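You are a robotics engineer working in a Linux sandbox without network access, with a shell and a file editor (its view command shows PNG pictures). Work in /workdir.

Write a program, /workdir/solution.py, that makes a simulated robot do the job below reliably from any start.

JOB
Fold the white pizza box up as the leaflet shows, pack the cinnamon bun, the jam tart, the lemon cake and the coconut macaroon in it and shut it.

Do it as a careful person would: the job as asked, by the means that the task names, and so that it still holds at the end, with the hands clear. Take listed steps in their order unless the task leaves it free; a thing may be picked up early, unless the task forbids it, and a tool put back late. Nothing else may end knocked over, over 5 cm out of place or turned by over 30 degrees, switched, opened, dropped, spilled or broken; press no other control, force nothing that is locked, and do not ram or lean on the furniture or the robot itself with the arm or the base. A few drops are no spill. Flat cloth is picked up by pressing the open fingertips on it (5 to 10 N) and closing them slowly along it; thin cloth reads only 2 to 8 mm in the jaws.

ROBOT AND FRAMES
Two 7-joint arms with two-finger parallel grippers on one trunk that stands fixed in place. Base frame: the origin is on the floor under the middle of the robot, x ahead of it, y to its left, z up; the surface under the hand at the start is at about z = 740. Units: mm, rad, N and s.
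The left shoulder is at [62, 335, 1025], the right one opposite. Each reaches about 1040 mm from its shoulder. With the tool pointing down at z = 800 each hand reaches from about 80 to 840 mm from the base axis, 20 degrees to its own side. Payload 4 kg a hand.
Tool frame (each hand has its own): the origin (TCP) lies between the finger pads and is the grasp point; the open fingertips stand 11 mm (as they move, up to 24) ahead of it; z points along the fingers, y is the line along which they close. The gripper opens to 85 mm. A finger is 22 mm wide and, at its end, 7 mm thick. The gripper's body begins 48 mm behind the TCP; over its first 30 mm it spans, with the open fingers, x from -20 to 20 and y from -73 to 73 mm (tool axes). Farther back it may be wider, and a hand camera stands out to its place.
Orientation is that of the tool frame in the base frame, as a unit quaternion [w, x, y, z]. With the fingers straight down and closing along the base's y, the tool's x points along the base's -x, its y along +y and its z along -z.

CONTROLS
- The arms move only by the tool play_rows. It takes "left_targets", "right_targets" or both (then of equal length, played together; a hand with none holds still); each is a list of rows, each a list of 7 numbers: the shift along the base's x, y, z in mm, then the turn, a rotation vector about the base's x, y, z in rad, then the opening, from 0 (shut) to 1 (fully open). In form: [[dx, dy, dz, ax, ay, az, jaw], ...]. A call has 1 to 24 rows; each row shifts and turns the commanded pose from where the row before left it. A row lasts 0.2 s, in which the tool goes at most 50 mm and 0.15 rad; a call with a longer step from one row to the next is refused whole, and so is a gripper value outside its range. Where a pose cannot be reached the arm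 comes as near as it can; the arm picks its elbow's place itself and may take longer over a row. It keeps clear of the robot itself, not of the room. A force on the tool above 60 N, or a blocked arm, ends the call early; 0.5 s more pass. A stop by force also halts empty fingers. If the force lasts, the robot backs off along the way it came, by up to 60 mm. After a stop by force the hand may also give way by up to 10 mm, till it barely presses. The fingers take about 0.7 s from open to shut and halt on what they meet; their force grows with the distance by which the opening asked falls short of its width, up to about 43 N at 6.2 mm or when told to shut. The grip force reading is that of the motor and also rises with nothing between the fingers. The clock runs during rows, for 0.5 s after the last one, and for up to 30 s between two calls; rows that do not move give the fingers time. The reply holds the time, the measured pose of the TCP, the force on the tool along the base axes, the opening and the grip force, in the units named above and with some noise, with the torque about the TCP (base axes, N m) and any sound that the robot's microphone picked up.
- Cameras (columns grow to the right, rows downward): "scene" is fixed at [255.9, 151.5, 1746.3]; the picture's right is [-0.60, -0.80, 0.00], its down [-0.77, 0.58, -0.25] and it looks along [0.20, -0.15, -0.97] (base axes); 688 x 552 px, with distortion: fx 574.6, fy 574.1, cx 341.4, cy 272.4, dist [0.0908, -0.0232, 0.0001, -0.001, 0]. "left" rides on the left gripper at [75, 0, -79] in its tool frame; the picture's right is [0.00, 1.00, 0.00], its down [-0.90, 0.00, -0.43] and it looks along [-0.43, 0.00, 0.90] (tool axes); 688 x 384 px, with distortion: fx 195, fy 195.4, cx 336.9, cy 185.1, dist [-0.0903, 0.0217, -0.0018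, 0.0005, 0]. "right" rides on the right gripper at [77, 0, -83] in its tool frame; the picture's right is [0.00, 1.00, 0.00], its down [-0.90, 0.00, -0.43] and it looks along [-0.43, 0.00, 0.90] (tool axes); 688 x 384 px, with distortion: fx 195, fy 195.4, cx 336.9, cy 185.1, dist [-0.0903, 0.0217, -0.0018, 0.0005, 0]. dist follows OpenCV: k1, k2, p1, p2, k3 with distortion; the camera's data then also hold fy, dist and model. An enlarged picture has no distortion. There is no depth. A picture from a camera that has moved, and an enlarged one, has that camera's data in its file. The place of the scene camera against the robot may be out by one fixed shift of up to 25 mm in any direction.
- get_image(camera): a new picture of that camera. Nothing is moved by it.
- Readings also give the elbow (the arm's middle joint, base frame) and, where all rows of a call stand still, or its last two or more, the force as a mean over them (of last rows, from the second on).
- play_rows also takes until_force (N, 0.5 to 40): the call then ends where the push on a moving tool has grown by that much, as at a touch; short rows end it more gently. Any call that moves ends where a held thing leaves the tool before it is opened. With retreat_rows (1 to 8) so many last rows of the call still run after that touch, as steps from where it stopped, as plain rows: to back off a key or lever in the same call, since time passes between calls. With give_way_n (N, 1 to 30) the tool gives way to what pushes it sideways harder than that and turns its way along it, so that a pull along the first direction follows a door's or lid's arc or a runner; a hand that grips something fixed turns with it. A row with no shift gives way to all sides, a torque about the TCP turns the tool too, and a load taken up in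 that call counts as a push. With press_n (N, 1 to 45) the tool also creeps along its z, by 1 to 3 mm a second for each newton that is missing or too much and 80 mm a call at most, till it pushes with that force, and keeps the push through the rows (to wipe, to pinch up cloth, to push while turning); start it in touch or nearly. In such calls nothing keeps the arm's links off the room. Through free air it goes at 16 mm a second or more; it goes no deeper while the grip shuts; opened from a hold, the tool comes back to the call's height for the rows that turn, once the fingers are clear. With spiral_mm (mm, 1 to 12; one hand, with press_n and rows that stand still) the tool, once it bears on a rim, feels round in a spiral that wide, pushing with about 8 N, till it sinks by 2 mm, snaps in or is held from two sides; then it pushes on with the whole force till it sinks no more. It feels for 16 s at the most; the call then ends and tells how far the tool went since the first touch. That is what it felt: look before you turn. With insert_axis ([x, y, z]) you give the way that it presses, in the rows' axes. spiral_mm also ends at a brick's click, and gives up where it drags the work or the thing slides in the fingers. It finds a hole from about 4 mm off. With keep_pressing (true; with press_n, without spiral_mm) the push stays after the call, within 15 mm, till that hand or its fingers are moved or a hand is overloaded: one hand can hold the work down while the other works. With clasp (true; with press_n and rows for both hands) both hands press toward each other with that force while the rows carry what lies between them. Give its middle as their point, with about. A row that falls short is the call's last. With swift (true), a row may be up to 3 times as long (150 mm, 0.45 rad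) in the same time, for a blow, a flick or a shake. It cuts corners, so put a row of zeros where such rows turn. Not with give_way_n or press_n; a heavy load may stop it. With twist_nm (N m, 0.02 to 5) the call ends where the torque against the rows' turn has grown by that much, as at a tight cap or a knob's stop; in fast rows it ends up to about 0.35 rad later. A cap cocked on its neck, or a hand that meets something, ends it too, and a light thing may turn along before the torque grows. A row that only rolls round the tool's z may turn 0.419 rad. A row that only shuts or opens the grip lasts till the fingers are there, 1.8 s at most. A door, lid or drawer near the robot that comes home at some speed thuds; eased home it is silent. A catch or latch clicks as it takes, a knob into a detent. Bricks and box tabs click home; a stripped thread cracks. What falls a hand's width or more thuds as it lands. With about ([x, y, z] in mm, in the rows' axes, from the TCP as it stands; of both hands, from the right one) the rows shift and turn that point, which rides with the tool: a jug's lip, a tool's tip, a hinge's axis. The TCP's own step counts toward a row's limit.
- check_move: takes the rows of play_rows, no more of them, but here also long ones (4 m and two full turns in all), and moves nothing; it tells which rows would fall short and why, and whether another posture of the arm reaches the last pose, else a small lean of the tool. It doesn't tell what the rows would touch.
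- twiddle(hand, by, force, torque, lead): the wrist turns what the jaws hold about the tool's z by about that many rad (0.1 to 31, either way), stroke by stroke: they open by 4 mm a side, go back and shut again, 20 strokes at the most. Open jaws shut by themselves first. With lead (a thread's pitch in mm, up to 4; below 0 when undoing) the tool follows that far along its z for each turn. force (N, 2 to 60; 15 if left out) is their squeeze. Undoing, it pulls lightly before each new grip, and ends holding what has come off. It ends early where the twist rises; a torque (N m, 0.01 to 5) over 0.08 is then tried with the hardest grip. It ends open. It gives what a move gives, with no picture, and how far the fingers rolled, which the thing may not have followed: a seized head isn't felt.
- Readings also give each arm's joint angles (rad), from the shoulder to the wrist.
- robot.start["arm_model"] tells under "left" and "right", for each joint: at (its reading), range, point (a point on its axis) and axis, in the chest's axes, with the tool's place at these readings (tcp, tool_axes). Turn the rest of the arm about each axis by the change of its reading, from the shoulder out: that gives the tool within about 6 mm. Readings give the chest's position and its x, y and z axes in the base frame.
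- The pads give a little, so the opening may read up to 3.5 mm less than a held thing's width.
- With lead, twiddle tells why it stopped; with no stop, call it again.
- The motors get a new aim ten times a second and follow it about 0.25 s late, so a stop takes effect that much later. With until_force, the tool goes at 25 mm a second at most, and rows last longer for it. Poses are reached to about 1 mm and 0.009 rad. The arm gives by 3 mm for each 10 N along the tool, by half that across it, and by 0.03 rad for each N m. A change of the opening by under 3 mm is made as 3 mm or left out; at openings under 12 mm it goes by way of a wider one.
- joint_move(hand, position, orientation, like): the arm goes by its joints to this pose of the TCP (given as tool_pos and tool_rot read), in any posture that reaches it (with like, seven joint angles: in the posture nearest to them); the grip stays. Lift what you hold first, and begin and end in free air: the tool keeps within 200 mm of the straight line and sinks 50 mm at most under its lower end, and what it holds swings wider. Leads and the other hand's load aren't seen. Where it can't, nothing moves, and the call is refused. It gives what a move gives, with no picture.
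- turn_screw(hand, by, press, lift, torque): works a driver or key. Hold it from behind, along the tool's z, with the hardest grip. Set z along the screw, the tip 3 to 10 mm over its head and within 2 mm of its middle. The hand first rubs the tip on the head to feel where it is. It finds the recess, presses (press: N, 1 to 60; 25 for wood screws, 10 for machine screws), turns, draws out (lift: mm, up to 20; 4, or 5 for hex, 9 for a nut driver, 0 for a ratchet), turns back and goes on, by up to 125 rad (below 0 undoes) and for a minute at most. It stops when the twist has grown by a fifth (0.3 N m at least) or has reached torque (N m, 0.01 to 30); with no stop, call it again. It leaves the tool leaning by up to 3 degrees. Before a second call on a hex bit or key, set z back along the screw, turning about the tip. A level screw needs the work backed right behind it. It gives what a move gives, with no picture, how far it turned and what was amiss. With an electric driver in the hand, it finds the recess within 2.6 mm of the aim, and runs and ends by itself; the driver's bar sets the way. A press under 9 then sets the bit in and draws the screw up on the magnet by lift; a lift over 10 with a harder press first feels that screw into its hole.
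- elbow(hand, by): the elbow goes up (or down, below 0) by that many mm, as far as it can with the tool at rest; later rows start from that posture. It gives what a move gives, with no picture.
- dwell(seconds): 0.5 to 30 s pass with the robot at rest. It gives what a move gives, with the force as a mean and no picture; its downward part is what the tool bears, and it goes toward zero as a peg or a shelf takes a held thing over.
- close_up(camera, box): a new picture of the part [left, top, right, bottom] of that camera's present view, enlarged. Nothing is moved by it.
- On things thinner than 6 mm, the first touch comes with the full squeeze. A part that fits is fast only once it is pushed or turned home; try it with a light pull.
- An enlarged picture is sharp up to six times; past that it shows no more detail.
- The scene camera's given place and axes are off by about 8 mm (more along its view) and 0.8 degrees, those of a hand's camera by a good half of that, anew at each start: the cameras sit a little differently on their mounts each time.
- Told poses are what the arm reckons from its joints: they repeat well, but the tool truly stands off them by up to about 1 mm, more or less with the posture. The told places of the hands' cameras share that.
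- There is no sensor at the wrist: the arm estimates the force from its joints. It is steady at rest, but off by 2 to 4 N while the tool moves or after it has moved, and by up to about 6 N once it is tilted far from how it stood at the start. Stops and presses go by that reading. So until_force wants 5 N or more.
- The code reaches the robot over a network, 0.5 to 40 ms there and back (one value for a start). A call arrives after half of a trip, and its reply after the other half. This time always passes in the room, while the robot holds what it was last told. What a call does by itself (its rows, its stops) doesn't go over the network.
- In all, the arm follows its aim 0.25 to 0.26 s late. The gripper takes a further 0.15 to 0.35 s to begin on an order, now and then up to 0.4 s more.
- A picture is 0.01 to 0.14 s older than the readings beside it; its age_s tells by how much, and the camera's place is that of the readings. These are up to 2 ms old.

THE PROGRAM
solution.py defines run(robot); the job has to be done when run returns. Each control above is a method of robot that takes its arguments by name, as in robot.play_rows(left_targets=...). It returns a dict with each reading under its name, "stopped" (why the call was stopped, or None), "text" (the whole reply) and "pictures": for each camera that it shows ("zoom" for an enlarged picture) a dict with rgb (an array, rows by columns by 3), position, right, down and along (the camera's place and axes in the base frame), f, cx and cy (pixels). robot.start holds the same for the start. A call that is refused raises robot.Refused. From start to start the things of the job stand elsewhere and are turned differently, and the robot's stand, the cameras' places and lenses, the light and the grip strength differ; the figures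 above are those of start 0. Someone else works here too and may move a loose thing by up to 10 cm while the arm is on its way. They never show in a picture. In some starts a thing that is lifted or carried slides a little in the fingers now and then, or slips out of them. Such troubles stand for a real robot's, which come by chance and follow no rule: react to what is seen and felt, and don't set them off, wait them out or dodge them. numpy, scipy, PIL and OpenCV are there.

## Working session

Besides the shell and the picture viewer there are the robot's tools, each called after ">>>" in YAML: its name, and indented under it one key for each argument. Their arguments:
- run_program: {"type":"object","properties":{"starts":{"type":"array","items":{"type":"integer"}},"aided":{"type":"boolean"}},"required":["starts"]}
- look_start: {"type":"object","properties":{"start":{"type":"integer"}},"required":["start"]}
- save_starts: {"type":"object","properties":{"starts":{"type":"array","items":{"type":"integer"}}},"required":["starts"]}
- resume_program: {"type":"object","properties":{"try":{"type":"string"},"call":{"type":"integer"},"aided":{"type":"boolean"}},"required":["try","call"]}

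Start 0 reads:
time_s: 0.0
left_tool_pos: [562.9, 409.3, 1018.9]
left_tool_rot: [0.0, 0.0, 1.0, 0.0]
left_force: [0.0, 0.0, 0.0]
left_ft_torque: [0.0, 0.0, 0.0]
left_opening: 85.2
left_finger_force: 0.1
left_joint angles: [0.361, 0.614, 0.953, 1.306, -0.492, 1.463, -2.59]
left_elbow: [294.0, 250.0, 1365.1]
right_tool_pos: [458.0, -43.2, 983.8]
right_tool_rot: [-0.001, 0.002, 1.0, -0.002]
right_force: [0.0, 0.0, 0.0]
right_ft_torque: [0.0, 0.0, 0.0]
right_opening: 85.2
right_finger_force: 0.1
right_joint angles: [0.422, 0.508, -0.321, 1.417, 0.164, 1.246, 2.379]
right_elbow: [247.0, -251.9, 1392.9]
chest position: [0.0, -0.2, 1024.8]
chest axes: [[1.0, 0.0, 0.0], [0.0, 1.0, 0.0], [0.0, 0.0, 1.0]]
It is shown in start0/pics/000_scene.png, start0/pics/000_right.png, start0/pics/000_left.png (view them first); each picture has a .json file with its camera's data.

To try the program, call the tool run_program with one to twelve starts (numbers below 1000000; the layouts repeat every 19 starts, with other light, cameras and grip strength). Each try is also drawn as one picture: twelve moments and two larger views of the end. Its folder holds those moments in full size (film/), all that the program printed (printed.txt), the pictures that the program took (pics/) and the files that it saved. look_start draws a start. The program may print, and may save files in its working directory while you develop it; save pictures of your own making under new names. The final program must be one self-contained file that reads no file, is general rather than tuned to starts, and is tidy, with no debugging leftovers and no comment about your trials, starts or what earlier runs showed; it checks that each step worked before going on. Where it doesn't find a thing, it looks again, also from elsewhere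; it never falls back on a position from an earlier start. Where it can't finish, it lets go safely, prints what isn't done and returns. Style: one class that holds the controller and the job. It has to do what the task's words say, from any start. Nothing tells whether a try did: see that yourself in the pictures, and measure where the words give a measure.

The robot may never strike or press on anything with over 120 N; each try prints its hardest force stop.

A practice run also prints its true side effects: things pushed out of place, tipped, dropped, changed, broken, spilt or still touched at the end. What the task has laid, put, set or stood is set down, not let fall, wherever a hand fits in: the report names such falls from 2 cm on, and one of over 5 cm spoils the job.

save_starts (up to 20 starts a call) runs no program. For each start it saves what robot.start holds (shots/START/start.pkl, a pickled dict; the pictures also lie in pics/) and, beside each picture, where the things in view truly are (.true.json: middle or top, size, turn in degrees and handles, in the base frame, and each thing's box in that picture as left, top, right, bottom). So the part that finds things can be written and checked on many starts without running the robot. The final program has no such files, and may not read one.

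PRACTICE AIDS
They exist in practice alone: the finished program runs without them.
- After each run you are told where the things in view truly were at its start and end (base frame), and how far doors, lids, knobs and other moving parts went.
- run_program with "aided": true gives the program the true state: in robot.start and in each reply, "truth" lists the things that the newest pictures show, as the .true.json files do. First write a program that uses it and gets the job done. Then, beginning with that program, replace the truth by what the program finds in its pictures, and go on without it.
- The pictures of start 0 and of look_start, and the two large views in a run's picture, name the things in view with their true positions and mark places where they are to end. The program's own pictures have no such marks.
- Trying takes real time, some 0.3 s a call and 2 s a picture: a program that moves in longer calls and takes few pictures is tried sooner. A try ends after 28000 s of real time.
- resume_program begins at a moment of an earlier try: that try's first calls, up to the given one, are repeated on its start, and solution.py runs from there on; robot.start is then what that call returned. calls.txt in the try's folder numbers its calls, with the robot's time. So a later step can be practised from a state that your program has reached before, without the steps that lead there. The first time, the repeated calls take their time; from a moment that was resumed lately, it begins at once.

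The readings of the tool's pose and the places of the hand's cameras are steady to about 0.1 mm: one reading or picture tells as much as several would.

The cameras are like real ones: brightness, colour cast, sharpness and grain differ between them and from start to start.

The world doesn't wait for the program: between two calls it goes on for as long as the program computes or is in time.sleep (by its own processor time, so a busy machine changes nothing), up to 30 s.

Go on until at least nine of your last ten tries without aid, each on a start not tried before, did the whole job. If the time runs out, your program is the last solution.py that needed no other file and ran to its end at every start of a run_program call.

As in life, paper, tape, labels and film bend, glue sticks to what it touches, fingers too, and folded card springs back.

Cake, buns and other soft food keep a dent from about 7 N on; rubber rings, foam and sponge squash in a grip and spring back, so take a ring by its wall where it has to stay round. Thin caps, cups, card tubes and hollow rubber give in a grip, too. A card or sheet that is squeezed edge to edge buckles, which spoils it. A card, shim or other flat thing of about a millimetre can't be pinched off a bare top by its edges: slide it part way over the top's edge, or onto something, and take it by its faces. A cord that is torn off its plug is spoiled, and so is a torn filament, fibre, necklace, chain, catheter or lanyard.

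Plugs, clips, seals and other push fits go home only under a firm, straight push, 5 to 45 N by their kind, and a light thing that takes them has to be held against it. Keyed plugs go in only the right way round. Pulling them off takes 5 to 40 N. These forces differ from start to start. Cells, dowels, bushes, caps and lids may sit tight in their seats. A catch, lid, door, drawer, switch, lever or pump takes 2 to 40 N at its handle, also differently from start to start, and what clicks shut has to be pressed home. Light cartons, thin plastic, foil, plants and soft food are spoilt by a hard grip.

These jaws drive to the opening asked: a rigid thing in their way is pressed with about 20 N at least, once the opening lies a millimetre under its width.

```bash
cd /workdir; ls -laR . | head -50; for f in start0/pics/*.json; do echo $f; cat $f; echo; done; nproc; free -g; python3 -V
```

```text
.:
total 16
drwxr-xr-x  4 agent agent 4096 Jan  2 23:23 .
drwxr-xr-x 22 root  root  4096 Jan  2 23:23 ..
drwxr-xr-x  2 agent agent 4096 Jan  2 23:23 pics
drwxr-xr-x  3 agent agent 4096 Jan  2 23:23 start0

./pics:
total 8
drwxr-xr-x 2 agent agent 4096 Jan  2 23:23 .
drwxr-xr-x 4 agent agent 4096 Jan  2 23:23 ..

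./start0:
total 12
drwxr-xr-x 3 agent agent 4096 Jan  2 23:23 .
drwxr-xr-x 4 agent agent 4096 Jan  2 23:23 ..
drwxr-xr-x 2 agent agent 4096 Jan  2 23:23 pics

./start0/pics:
total 1320
drwxr-xr-x 2 agent agent   4096 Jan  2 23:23 .
drwxr-xr-x 3 agent agent   4096 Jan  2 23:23 ..
-rw-r--r-- 1 agent agent    274 Jan  1  1970 000_left.json
-rw-r--r-- 1 agent agent 393594 Jan  1  1970 000_left.png
-rw-r--r-- 1 agent agent    274 Jan  1  1970 000_right.json
-rw-r--r-- 1 agent agent 413075 Jan  1  1970 000_right.png
-rw-r--r-- 1 agent agent    273 Jan  1  1970 000_scene.json
-rw-r--r-- 1 agent agent 516246 Jan  1  1970 000_scene.png
start0/pics/000_left.json
{"position": [488.9, 409.3, 1099.2], "right": [0.0003, 1.0, -0.0003], "down": [0.9026, -0.0002, 0.4305], "along": [0.4305, -0.0004, -0.9026], "f": 195.0, "cx": 336.9, "cy": 185.1, "fy": 195.4, "dist": [-0.0903, 0.0217, -0.0018, 0.0005, 0], "model": "radial", "age_s": 0.127}
start0/pics/000_right.json
{"position": [382.0, -41.9, 1067.4], "right": [0.0042, 1.0, -0.0033], "down": [0.9037, -0.0024, 0.4283], "along": [0.4283, -0.0049, -0.9037], "f": 195.0, "cx": 336.9, "cy": 185.1, "fy": 195.4, "dist": [-0.0903, 0.0217, -0.0018, 0.0005, 0], "model": "radial", "age_s": 0.103}
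start0/pics/000_scene.json
{"position": [255.9, 151.5, 1746.3], "right": [-0.6021, -0.7984, 0.0], "down": [-0.7731, 0.5831, -0.2496], "along": [0.1992, -0.1503, -0.9684], "f": 574.6, "cx": 341.4, "cy": 272.4, "fy": 574.1, "dist": [0.0908, -0.0232, 0.0001, -0.001, 0], "model": "radial", "age_s": 0.1}
2
               total        used        free      shared  buff/cache   available
Mem:               3           0           3           0           0           3
Swap:              0           0           0
Python 3.13.15
```

View /workdir/start0/pics/000_scene.png

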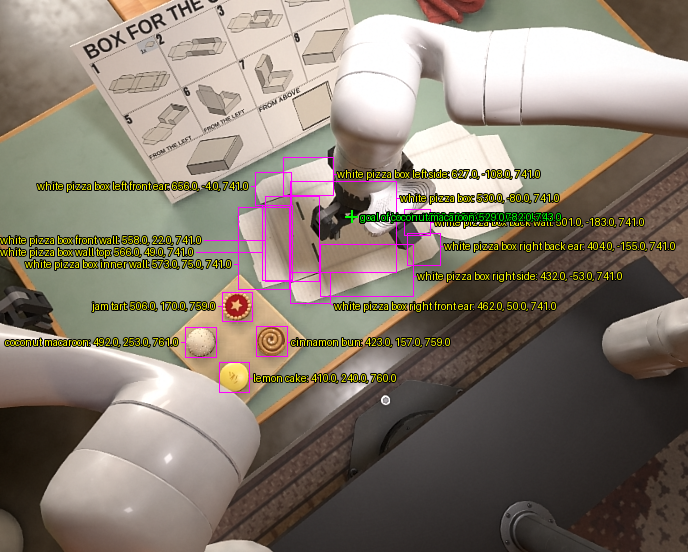

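View /workdir/start0/pics/000_right.png

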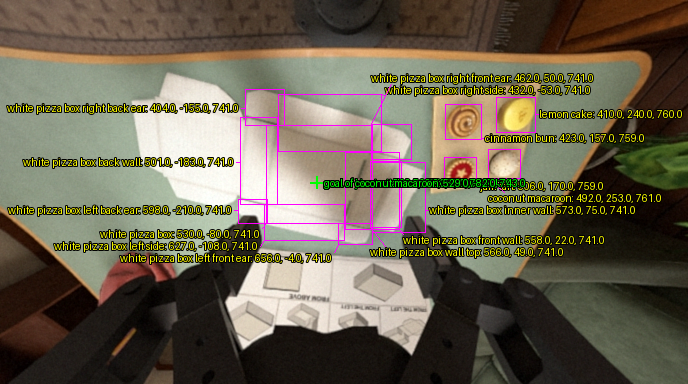

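View /workdir/start0/pics/000_left.png

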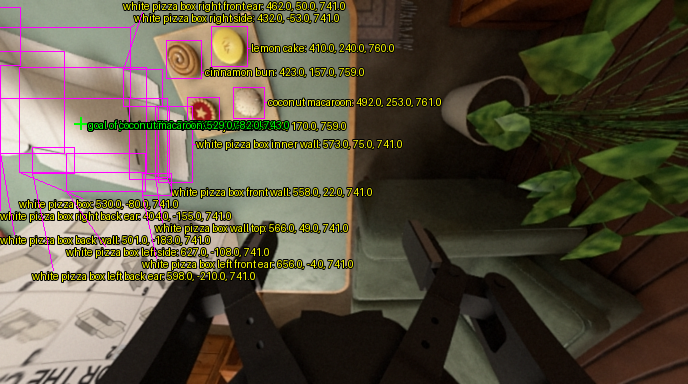

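>>> save_starts:
  starts: [0,1,2,3,4,5,6,7,8,9,10,11,12,13,14,15,16,17,18]

```text
shots/0: start.pkl, pics/000_scene.true.json, pics/000_right.true.json, pics/000_left.true.json
shots/1: start.pkl, pics/000_scene.true.json, pics/000_right.true.json, pics/000_left.true.json
shots/2: start.pkl, pics/000_scene.true.json, pics/000_right.true.json, pics/000_left.true.json
shots/3: start.pkl, pics/000_scene.true.json, pics/000_right.true.json, pics/000_left.true.json
shots/4: start.pkl, pics/000_scene.true.json, pics/000_right.true.json, pics/000_left.true.json
shots/5: start.pkl, pics/000_scene.true.json, pics/000_right.true.json, pics/000_left.true.json
shots/6: start.pkl, pics/000_scene.true.json, pics/000_right.true.json, pics/000_left.true.json
shots/7: start.pkl, pics/000_scene.true.json, pics/000_right.true.json, pics/000_left.true.json
shots/8: start.pkl, pics/000_scene.true.json, pics/000_right.true.json, pics/000_left.true.json
shots/9: start.pkl, pics/000_scene.true.json, pics/000_right.true.json, pics/000_left.true.json
shots/10: start.pkl, pics/000_scene.true.json, pics/000_right.true.json, pics/000_left.true.json
shots/11: start.pkl, pics/000_scene.true.json, pics/000_right.true.json, pics/000_left.true.json
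shots/12: start.pkl, pics/000_scene.true.json, pics/000_right.true.json, pics/000_left.true.json
shots/13: start.pkl, pics/000_scene.true.json, pics/000_right.true.json, pics/000_left.true.json
shots/14: start.pkl, pics/000_scene.true.json, pics/000_right.true.json, pics/000_left.true.json
shots/15: start.pkl, pics/000_scene.true.json, pics/000_right.true.json, pics/000_left.true.json
shots/16: start.pkl, pics/000_scene.true.json, pics/000_right.true.json, pics/000_left.true.json
shots/17: start.pkl, pics/000_scene.true.json, pics/000_right.true.json, pics/000_left.true.json
shots/18: start.pkl, pics/000_scene.true.json, pics/000_right.true.json, pics/000_left.true.json
```

```bash
cd /workdir; ls -R shots/0; python3 -c "
import json,pickle
d=json.load(open('shots/0/pics/000_scene.true.json'))
print(type(d))
for t in (d if isinstance(d,list) else d.items()): print(t)
s=pickle.load(open('shots/0/start.pkl','rb'))
for k,v in s.items():
    if k!='pictures': print(k,v)
print({k:{a:(b if a!='rgb' else b.shape) for a,b in v.items()} for k,v in s['pictures'].items()})
"; pip list 2>/dev/null
```

```text
shots/0:
pics
start.pkl

shots/0/pics:
000_left.json
000_left.png
000_left.true.json
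000_right.json
000_right.png
000_right.true.json
000_scene.json
000_scene.png
000_scene.true.json
<class 'dict'>
('time_s', 0.0)
('things', [{'name': 'white pizza box', 'centre': [530.0, -80.0, 741.0], 'size': [153.0, 163.0, 3.0], 'yaw': 164.0, 'tilt': 0, 'foot_top_z': [740.0, 743.0], 'box': [290, 181, 396, 272]}, {'name': 'cinnamon bun', 'centre': [423.0, 157.0, 759.0], 'size': [51.0, 51.0, 21.0], 'yaw': 9.0, 'tilt': 0, 'foot_top_z': [749.0, 770.0], 'box': [256, 326, 287, 356]}, {'name': 'white pizza box inside', 'top': [529.0, -82.0, 743.0], 'size': [126.0, 126.0], 'yaw': 164.0}, {'name': 'jam tart', 'centre': [506.0, 170.0, 759.0], 'size': [50.0, 50.0, 20.0], 'yaw': 89.0, 'tilt': 0, 'foot_top_z': [749.0, 768.0], 'box': [222, 292, 252, 321]}, {'name': 'lemon cake', 'centre': [410.0, 240.0, 760.0], 'size': [48.0, 48.0, 22.0], 'yaw': 169.0, 'tilt': 0, 'foot_top_z': [749.0, 771.0], 'box': [219, 362, 249, 392]}, {'name': 'coconut macaroon', 'centre': [492.0, 253.0, 761.0], 'size': [47.0, 47.0, 25.0], 'yaw': -111.0, 'tilt': 0, 'foot_top_z': [749.0, 774.0], 'box': [185, 327, 216, 357]}, {'name': 'white pizza box right side', 'centre': [432.0, -53.0, 741.0], 'moves': 'turns', 'axis': [0.27, 0.96, 0.0], 'pivot': [456.0, -60.0, 741.0], 'now': -0.0, 'shut_open': [90.0, 0.0], 'box': [320, 244, 413, 296]}, {'name': 'white pizza box right front ear', 'centre': [462.0, 50.0, 741.0], 'handles': [[472.0, 71.0, 741.0]], 'moves': 'turns', 'axis': [0.96, -0.27, 0.0], 'pivot': [453.0, 22.0, 741.0], 'now': -0.0, 'shut_open': [90.0, 0.0], 'box': [290, 272, 330, 303]}, {'name': 'white pizza box front wall', 'centre': [558.0, 22.0, 741.0], 'moves': 'turns', 'axis': [0.96, -0.27, 0.0], 'pivot': [552.0, -2.0, 741.0], 'now': -0.0, 'shut_open': [90.0, 0.0], 'box': [265, 196, 319, 281]}, {'name':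 'white pizza box right back ear', 'centre': [404.0, -155.0, 741.0], 'handles': [[402.0, -176.0, 741.0]], 'moves': 'turns', 'axis': [-0.96, 0.27, 0.0], 'pivot': [411.0, -128.0, 741.0], 'now': 0.0, 'shut_open': [90.0, 0.0], 'box': [407, 233, 440, 265]}, {'name': 'white pizza box wall top', 'centre': [566.0, 49.0, 741.0], 'moves': 'turns', 'axis': [0.96, -0.27, 0.0], 'pivot': [565.0, 45.0, 741.0], 'now': -0.0, 'shut_open': [90.0, 0.0], 'box': [262, 205, 292, 280]}, {'name': 'white pizza box back wall', 'centre': [501.0, -183.0, 741.0], 'moves': 'turns', 'axis': [-0.96, 0.27, 0.0], 'pivot': [508.0, -159.0, 741.0], 'now': -0.0, 'shut_open': [90.0, 0.0], 'box': [404, 209, 430, 235]}, {'name': 'white pizza box inner wall', 'centre': [573.0, 75.0, 741.0], 'handles': [[578.0, 91.0, 741.0]], 'moves': 'turns', 'axis': [0.96, -0.27, 0.0], 'pivot': [567.0, 52.0, 741.0], 'now': 0.0, 'shut_open': [90.0, 0.0], 'box': [238, 207, 289, 289]}, {'name': 'white pizza box left side', 'centre': [627.0, -108.0, 741.0], 'moves': 'turns', 'axis': [-0.27, -0.96, 0.0], 'pivot': [603.0, -101.0, 741.0], 'now': -0.0, 'shut_open': [90.0, 0.0], 'box': [283, 157, 333, 195]}, {'name': 'white pizza box left front ear', 'centre': [656.0, -4.0, 741.0], 'handles': [[653.0, 20.0, 741.0]], 'moves': 'turns', 'axis': [0.96, -0.27, 0.0], 'pivot': [649.0, -33.0, 741.0], 'now': -0.0, 'shut_open': [90.0, 0.0], 'box': [255, 172, 291, 205]}, {'name': 'white pizza box left back ear', 'centre': [598.0, -210.0, 741.0], 'handles': [[583.0, -227.0, 741.0]], 'moves': 'turns', 'axis': [-0.96, 0.27, 0.0], 'pivot': [606.0, -183.0, 741.0], 'now': 0.0, 'shut_open': [90.0, 0.0]}])
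stopped None
text time_s: 0.0
left_tool_pos: [562.9, 409.3, 1018.9]
left_tool_rot: [0.0, 0.0, 1.0, 0.0]
left_force: [0.0, 0.0, 0.0]
left_ft_torque: [0.0, 0.0, 0.0]
left_opening: 85.2
left_finger_force: 0.1
left_joint angles: [0.361, 0.614, 0.953, 1.306, -0.492, 1.463, -2.59]
left_elbow: [294.0, 250.0, 1365.1]
right_tool_pos: [458.0, -43.2, 983.8]
right_tool_rot: [-0.001, 0.002, 1.0, -0.002]
right_force: [0.0, 0.0, 0.0]
right_ft_torque: [0.0, 0.0, 0.0]
right_opening: 85.2
right_finger_force: 0.1
right_joint angles: [0.422, 0.508, -0.321, 1.417, 0.164, 1.246, 2.379]
right_elbow: [247.0, -251.9, 1392.9]
chest position: [0.0, -0.2, 1024.8]
chest axes: [[1.0, 0.0, 0.0], [0.0, 1.0, 0.0], [0.0, 0.0, 1.0]]
time_s 0.0
left_tool_pos [562.9, 409.3, 1018.9]
left_tool_rot [0.0, 0.0, 1.0, 0.0]
left_force [0.0, 0.0, 0.0]
left_ft_torque [0.0, 0.0, 0.0]
left_opening 85.2
left_finger_force 0.1
left_joint angles [0.361, 0.614, 0.953, 1.306, -0.492, 1.463, -2.59]
left_elbow [294.0, 250.0, 1365.1]
right_tool_pos [458.0, -43.2, 983.8]
right_tool_rot [-0.001, 0.002, 1.0, -0.002]
right_force [0.0, 0.0, 0.0]
right_ft_torque [0.0, 0.0, 0.0]
right_opening 85.2
right_finger_force 0.1
right_joint angles [0.422, 0.508, -0.321, 1.417, 0.164, 1.246, 2.379]
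right_elbow [247.0, -251.9, 1392.9]
chest position [0.0, -0.2, 1024.8]
chest axes [[1.0, 0.0, 0.0], [0.0, 1.0, 0.0], [0.0, 0.0, 1.0]]
arm_model {'left': {'at': [0.36093, 0.61505, 0.9533, 1.30551, -0.49288, 1.46206, -2.5892], 'range': [[-3.05433, 3.05433], [-2.19911, 2.19911], [-3.05433, 3.05433], [0.03491, 2.53073], [-3.05433, 3.05433], [-2.04204, 2.04204], [-3.05433, 3.05433]], 'point': [[60.0, 330.0, -128.4], [61.9, 335.0, 0.0], [177.7, 298.1, 171.8], [294.0, 250.3, 340.6], [473.0, 354.1, 315.1], [562.8, 409.2, 303.6], [562.9, 409.1, 136.1]], 'axis': [[0.0, 0.0, -1.0], [0.3531, 0.9356, 0.0], [0.5399, -0.2037, 0.8167], [-0.4185, 0.7768, 0.4705], [0.8463, 0.5216, -0.1083], [-0.5247, 0.8513, 0.0002], [0.0001, 0.0002, -1.0]], 'slides': [False, False, False, False, False, False, False], 'tcp': [562.9, 409.1, -5.9], 'tool_axes': [[-1.0, 0.0, -0.0001], [0.0, 1.0, 0.0002], [0.0001, 0.0002, -1.0]]}, 'right': {'at': [0.42254, 0.50772, -0.32201, 1.41703, 0.16389, 1.24686, 2.37836], 'range': [[-3.05433, 3.05433], [-2.19911, 2.19911], [-3.05433, 3.05433], [0.03491, 2.53073], [-3.05433, 3.05433], [-2.04204, 2.04204], [-3.05433, 3.05433]], 'point': [[60.0, -330.0, -128.4], [62.2, -334.9, 0.0], [158.1, -298.8, 183.8], [247.3, -252.1, 368.7], [386.4, -111.4, 302.6], [459.0, -42.3, 268.5], [458.5, -42.7, 101.0]], 'axis': [[0.0, 0.0, 1.0], [-0.41, 0.9121, 0.0], [-0.4434, -0.1993, -0.8739], [-0.6412, 0.7518, 0.1538], [-0.6868, -0.6517, 0.3219], [-0.6884, 0.7253, -0.0006], [0.0024, 0.0031, 1.0]], 'slides': [False, False, False, False, False, False, False], 'tcp': [458.1, -43.1, -41.0], 'tool_axes': [[-1.0, 0.0038, 0.0023], [0.0038, 1.0, -0.0031], [-0.0024, -0.0031, -1.0]]}}
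{'scene': {'position': array([ 255.9,  151.5, 1746.3]), 'right': array([-0.6021, -0.7984,  0.    ]), 'down': array([-0.7731,  0.5831, -0.2496]), 'along': array([ 0.1992, -0.1503, -0.9684]), 'f': 574.6, 'cx': 341.4, 'cy': 272.4, 'fy': 574.1, 'dist': array([ 0.0908, -0.0232,  0.0001, -0.001 ,  0.    ]), 'model': 'radial', 'age_s': 0.1, 'rgb': (552, 688, 3)}, 'right': {'position': array([ 382. ,  -41.9, 1067.4]), 'right': array([ 0.0042,  1.    , -0.0033]), 'down': array([ 0.9037, -0.0024,  0.4283]), 'along': array([ 0.4283, -0.0049, -0.9037]), 'f': 195.0, 'cx': 336.9, 'cy': 185.1, 'fy': 195.4, 'dist': array([-0.0903,  0.0217, -0.0018,  0.0005,  0.    ]), 'model': 'radial', 'age_s': 0.103, 'rgb': (384, 688, 3)}, 'left': {'position': array([ 488.9,  409.3, 1099.2]), 'right': array([ 3.e-04,  1.e+00, -3.e-04]), 'down': array([ 9.026e-01, -2.000e-04,  4.305e-01]), 'along': array([ 4.305e-01, -4.000e-04, -9.026e-01]), 'f': 195.0, 'cx': 336.9, 'cy': 185.1, 'fy': 195.4, 'dist': array([-0.0903,  0.0217, -0.0018,  0.0005,  0.    ]), 'model': 'radial', 'age_s': 0.127, 'rgb': (384, 688, 3)}}
```

```bash
cd /workdir; python3 -c "
import json,pickle,numpy as np,cv2
ims=[]
for i in range(19):
    s=pickle.load(open(f'shots/{i}/start.pkl','rb'))
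    T={}
    for c in ['scene','left','right']:
        for t in json.load(open(f'shots/{i}/pics/000_{c}.true.json'))['things']: T[t['name']]=t
    b=T.get('white pizza box')
    print(i,b['centre'],b['size'],b['yaw'],[ (T[n]['centre'],T[n]['size']) for n in ['cinnamon bun','jam tart','lemon cake','coconut macaroon'] if n in T], s['pictures']['scene']['position'], s['left_tool_pos'],s['right_tool_pos'], s['chest position'])
    print('    ',[n for n in T if 'pizza' not in n], len(T))
    im=s['pictures']['scene']['rgb'][:,:,::-1].copy()
    cv2.putText(im,str(i),(10,40),0,1.3,(0,0,255),3)
    ims.append(im)
ims.append(ims[0]*0)
for k in range(0,20,4):
    cv2.imwrite(f'pics/m{k}.png',np.vstack([np.hstack(ims[k:k+2]),np.hstack(ims[k+2:k+4])]))
"; python3 -m pip list 2>/dev/null; python3 -c "import mujoco"; python3 -c "import matplotlib"; which gcc g++
```

```text
0 [530.0, -80.0, 741.0] [153.0, 163.0, 3.0] 164.0 [([423.0, 157.0, 759.0], [51.0, 51.0, 21.0]), ([506.0, 170.0, 759.0], [50.0, 50.0, 20.0]), ([410.0, 240.0, 760.0], [48.0, 48.0, 22.0]), ([492.0, 253.0, 761.0], [47.0, 47.0, 25.0])] [ 255.9  151.5 1746.3] [562.9, 409.3, 1018.9] [458.0, -43.2, 983.8] [0.0, -0.2, 1024.8]
     ['cinnamon bun', 'jam tart', 'lemon cake', 'coconut macaroon'] 16
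1 [404.0, -196.0, 741.0] [153.0, 163.0, 3.0] -173.0 [([508.0, 32.0, 759.0], [51.0, 51.0, 21.0]), ([591.0, 43.0, 759.0], [50.0, 50.0, 20.0]), ([497.0, 115.0, 760.0], [48.0, 48.0, 22.0]), ([580.0, 126.0, 761.0], [47.0, 47.0, 25.0])] [ 317.8 -138.3 1713.6] [518.3, 162.6, 990.4] [487.7, -239.6, 1044.7] [-0.1, -0.2, 1024.9]
     ['cinnamon bun', 'jam tart', 'lemon cake', 'coconut macaroon', 'small cake board'] 16
2 [507.0, -249.0, 741.0] [153.0, 163.0, 3.0] -168.0 [([438.0, 136.0, 759.0], [51.0, 51.0, 21.0]), ([519.0, 115.0, 759.0], [50.0, 50.0, 20.0]), ([459.0, 218.0, 760.0], [48.0, 48.0, 22.0]), ([540.0, 196.0, 761.0], [47.0, 47.0, 25.0])] [ 201.6  -12.5 1754.1] [495.0, 224.4, 1063.0] [505.6, -199.8, 1030.6] [0.1, -0.1, 1024.9]
     ['cinnamon bun', 'jam tart', 'lemon cake', 'coconut macaroon', 'small cake board'] 16
3 [499.0, -278.0, 741.0] [153.0, 163.0, 3.0] 177.0 [([423.0, 219.0, 759.0], [51.0, 51.0, 21.0]), ([391.0, 142.0, 759.0], [50.0, 50.0, 20.0]), ([501.0, 186.0, 760.0], [48.0, 48.0, 22.0]), ([468.0, 109.0, 761.0], [47.0, 47.0, 25.0])] [  47.7  -92.9 1748.3] [492.8, 228.8, 1047.3] [512.3, -182.7, 998.3] [0.1, -0.0, 1025.0]
     ['cinnamon bun', 'jam tart', 'lemon cake', 'coconut macaroon', 'small cake board'] 16
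4 [498.0, -174.0, 741.0] [153.0, 163.0, 3.0] -167.0 [([625.0, 137.0, 759.0], [51.0, 51.0, 21.0]), ([577.0, 206.0, 759.0], [50.0, 50.0, 20.0]), ([557.0, 89.0, 760.0], [48.0, 48.0, 22.0]), ([508.0, 157.0, 761.0], [47.0, 47.0, 25.0])] [ 207.6  -23.4 1720.3] [421.2, 184.5, 1079.5] [482.0, -250.6, 1075.3] [0.1, -0.1, 1024.9]
     ['cinnamon bun', 'jam tart', 'lemon cake', 'coconut macaroon', 'small cake board'] 16
5 [417.0, -92.0, 741.0] [153.0, 163.0, 3.0] 160.0 [([390.0, 277.0, 759.0], [51.0, 51.0, 21.0]), ([465.0, 316.0, 759.0], [50.0, 50.0, 20.0]), ([351.0, 351.0, 760.0], [48.0, 48.0, 22.0]), ([425.0, 390.0, 761.0], [47.0, 47.0, 25.0])] [  48.3 1047.1 1572.2] [487.3, 491.8, 1043.9] [375.5, 15.9, 997.1] [0.3, -0.2, 1024.9]
     ['cinnamon bun', 'jam tart', 'lemon cake', 'coconut macaroon', 'small cake board'] 16
6 [588.0, -57.0, 741.0] [153.0, 163.0, 3.0] 166.0 [([502.0, 245.0, 759.0], [51.0, 51.0, 21.0]), ([584.0, 264.0, 759.0], [50.0, 50.0, 20.0]), ([483.0, 327.0, 760.0], [48.0, 48.0, 22.0]), ([565.0, 346.0, 761.0], [47.0, 47.0, 25.0])] [ 364.9 -541.2 1547.1] [466.5, 432.0, 1024.0] [533.4, -107.5, 1024.9] [-0.3, -0.1, 1024.9]
     ['cinnamon bun', 'jam tart', 'lemon cake', 'coconut macaroon', 'small cake board'] 16
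7 [369.0, -206.0, 741.0] [153.0, 163.0, 3.0] -146.0 [([333.0, 201.0, 759.0], [51.0, 51.0, 21.0]), ([321.0, 118.0, 759.0], [50.0, 50.0, 20.0]), ([416.0, 189.0, 760.0], [48.0, 48.0, 22.0]), ([404.0, 106.0, 761.0], [47.0, 47.0, 25.0])] [  54.4   20.  1745.5] [492.3, 229.3, 991.8] [490.4, -235.4, 1072.1] [-0.0, 0.0, 1024.8]
     ['cinnamon bun', 'jam tart', 'lemon cake', 'coconut macaroon', 'small cake board'] 16
8 [619.0, -272.0, 741.0] [153.0, 163.0, 3.0] 158.0 [([530.0, 26.0, 759.0], [51.0, 51.0, 21.0]), ([587.0, 88.0, 759.0], [50.0, 50.0, 20.0]), ([468.0, 82.0, 760.0], [48.0, 48.0, 22.0]), ([524.0, 144.0, 761.0], [47.0, 47.0, 25.0])] [ 420.5   15.9 1755.3] [451.8, 85.4, 1070.3] [513.8, -358.2, 1009.3] [0.1, 0.0, 1025.0]
     ['cinnamon bun', 'jam tart', 'lemon cake', 'coconut macaroon', 'small cake board'] 16
9 [399.0, -257.0, 741.0] [153.0, 163.0, 3.0] 161.0 [([447.0, 43.0, 759.0], [51.0, 51.0, 21.0]), ([477.0, 122.0, 759.0], [50.0, 50.0, 20.0]), ([368.0, 74.0, 760.0], [48.0, 48.0, 22.0]), ([399.0, 152.0, 761.0], [47.0, 47.0, 25.0])] [ 197.3 -136.2 1776.7] [534.9, 96.9, 1024.6] [490.6, -234.3, 1020.6] [0.0, 0.1, 1024.7]
     ['cinnamon bun', 'jam tart', 'lemon cake', 'coconut macaroon', 'small cake board'] 16
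10 [452.0, -223.0, 741.0] [153.0, 163.0, 3.0] -167.0 [([360.0, 138.0, 759.0], [51.0, 51.0, 21.0]), ([410.0, 70.0, 759.0], [50.0, 50.0, 20.0]), ([428.0, 187.0, 760.0], [48.0, 48.0, 22.0]), ([477.0, 120.0, 761.0], [47.0, 47.0, 25.0])] [ -60.9  297.1 1519.2] [511.2, 182.4, 1022.4] [519.9, -157.9, 974.4] [-0.1, -0.1, 1024.8]
     ['cinnamon bun', 'jam tart', 'lemon cake', 'coconut macaroon', 'small cake board'] 16
11 [561.0, -197.0, 741.0] [153.0, 163.0, 3.0] -146.0 [([639.0, 41.0, 759.0], [51.0, 51.0, 21.0]), ([723.0, 39.0, 759.0], [50.0, 50.0, 20.0]), ([641.0, 125.0, 760.0], [48.0, 48.0, 22.0]), ([725.0, 123.0, 761.0], [47.0, 47.0, 25.0])] [ 341.8   22.6 1721.8] [439.7, 131.5, 1057.4] [538.8, -321.8, 1000.6] [0.1, -0.0, 1024.8]
     ['cinnamon bun', 'jam tart', 'lemon cake', 'coconut macaroon'] 16
12 [518.0, -2.0, 741.0] [153.0, 163.0, 3.0] -166.0 [([597.0, 335.0, 759.0], [51.0, 51.0, 21.0]), ([567.0, 257.0, 759.0], [50.0, 50.0, 20.0]), ([675.0, 305.0, 760.0], [48.0, 48.0, 22.0]), ([645.0, 227.0, 761.0], [47.0, 47.0, 25.0])] [ 241.5 -752.1 1793.7] [570.8, 452.5, 983.0] [373.3, -50.7, 1070.8] [0.0, 0.1, 1024.7]
     ['cinnamon bun', 'jam tart', 'lemon cake', 'coconut macaroon', 'small cake board'] 16
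13 [550.0, -164.0, 741.0] [153.0, 163.0, 3.0] -172.0 [([370.0, 208.0, 759.0], [51.0, 51.0, 21.0]), ([445.0, 171.0, 759.0], [50.0, 50.0, 20.0]), ([407.0, 283.0, 760.0], [48.0, 48.0, 22.0]), ([483.0, 246.0, 761.0], [47.0, 47.0, 25.0])] [ 244.6  686.7 1412.5] [512.0, 361.7, 975.4] [511.5, -185.0, 1012.4] [-0.1, 0.1, 1024.7]
     ['cinnamon bun', 'jam tart', 'lemon cake', 'coconut macaroon', 'small cake board'] 16
14 [611.0, -271.0, 741.0] [153.0, 163.0, 3.0] -155.0 [([538.0, 165.0, 759.0], [51.0, 51.0, 21.0]), ([457.0, 144.0, 759.0], [50.0, 50.0, 20.0]), ([560.0, 83.0, 760.0], [48.0, 48.0, 22.0]), ([478.0, 62.0, 761.0], [47.0, 47.0, 25.0])] [ 289.7   21.4 1793.9] [426.9, 171.8, 1064.5] [473.4, -267.9, 1056.1] [0.0, 0.0, 1024.8]
     ['cinnamon bun', 'jam tart', 'lemon cake', 'coconut macaroon', 'small cake board'] 16
15 [619.0, -294.0, 742.0] [153.0, 163.0, 3.0] -160.0 [([533.0, -11.0, 759.0], [51.0, 51.0, 21.0]), ([533.0, 73.0, 759.0], [50.0, 50.0, 20.0]), ([449.0, -11.0, 760.0], [48.0, 48.0, 22.0]), ([449.0, 73.0, 761.0], [47.0, 47.0, 25.0])] [ 302.5  -14.8 1766.4] [535.8, 92.7, 1002.3] [504.6, -372.4, 1039.5] [0.1, -0.1, 1024.8]
     ['cinnamon bun', 'jam tart', 'lemon cake', 'coconut macaroon', 'small cake board'] 16
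16 [328.0, -187.0, 741.0] [153.0, 163.0, 3.0] -154.0 [([423.0, 121.0, 759.0], [51.0, 51.0, 21.0]), ([387.0, 197.0, 759.0], [50.0, 50.0, 20.0]), ([347.0, 85.0, 760.0], [48.0, 48.0, 22.0]), ([311.0, 161.0, 761.0], [47.0, 47.0, 25.0])] [  59.9   68.6 1715.5] [424.2, 177.1, 1073.1] [498.6, -334.7, 983.1] [-0.1, -0.1, 1024.8]
     ['cinnamon bun', 'jam tart', 'lemon cake', 'coconut macaroon', 'small cake board', 'small red t-shirt'] 16
17 [426.0, -72.0, 741.0] [153.0, 163.0, 3.0] 155.0 [([354.0, 301.0, 759.0], [51.0, 51.0, 21.0]), ([399.0, 231.0, 759.0], [50.0, 50.0, 20.0]), ([425.0, 347.0, 760.0], [48.0, 48.0, 22.0]), ([470.0, 276.0, 761.0], [47.0, 47.0, 25.0])] [ 241.4   37.1 1797.2] [561.2, 501.4, 989.8] [453.4, -76.8, 1031.1] [0.0, -0.1, 1024.9]
     ['cinnamon bun', 'jam tart', 'lemon cake', 'coconut macaroon'] 16
18 [382.0, -202.0, 741.0] [153.0, 163.0, 3.0] 11.0 [([509.0, 250.0, 759.0], [51.0, 51.0, 21.0]), ([452.0, 312.0, 759.0], [50.0, 50.0, 20.0]), ([448.0, 193.0, 760.0], [48.0, 48.0, 22.0]), ([390.0, 254.0, 761.0], [47.0, 47.0, 25.0])] [ 233.7 -709.9 1882.3] [471.5, 413.5, 1029.1] [453.5, -74.4, 1075.6] [0.1, -0.1, 1024.8]
     ['cinnamon bun', 'jam tart', 'lemon cake', 'coconut macaroon', 'small cake board'] 16Traceback (most recent call last):
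  File "<string>", line 1, in <module>
    import matplotlib
ModuleNotFoundError: No module named 'matplotlib'
which: no gcc in (/usr/local/sbin:/usr/local/bin:/usr/sbin:/usr/bin:/sbin:/bin)
which: no g++ in (/usr/local/sbin:/usr/local/bin:/usr/sbin:/usr/bin:/sbin:/bin)
```

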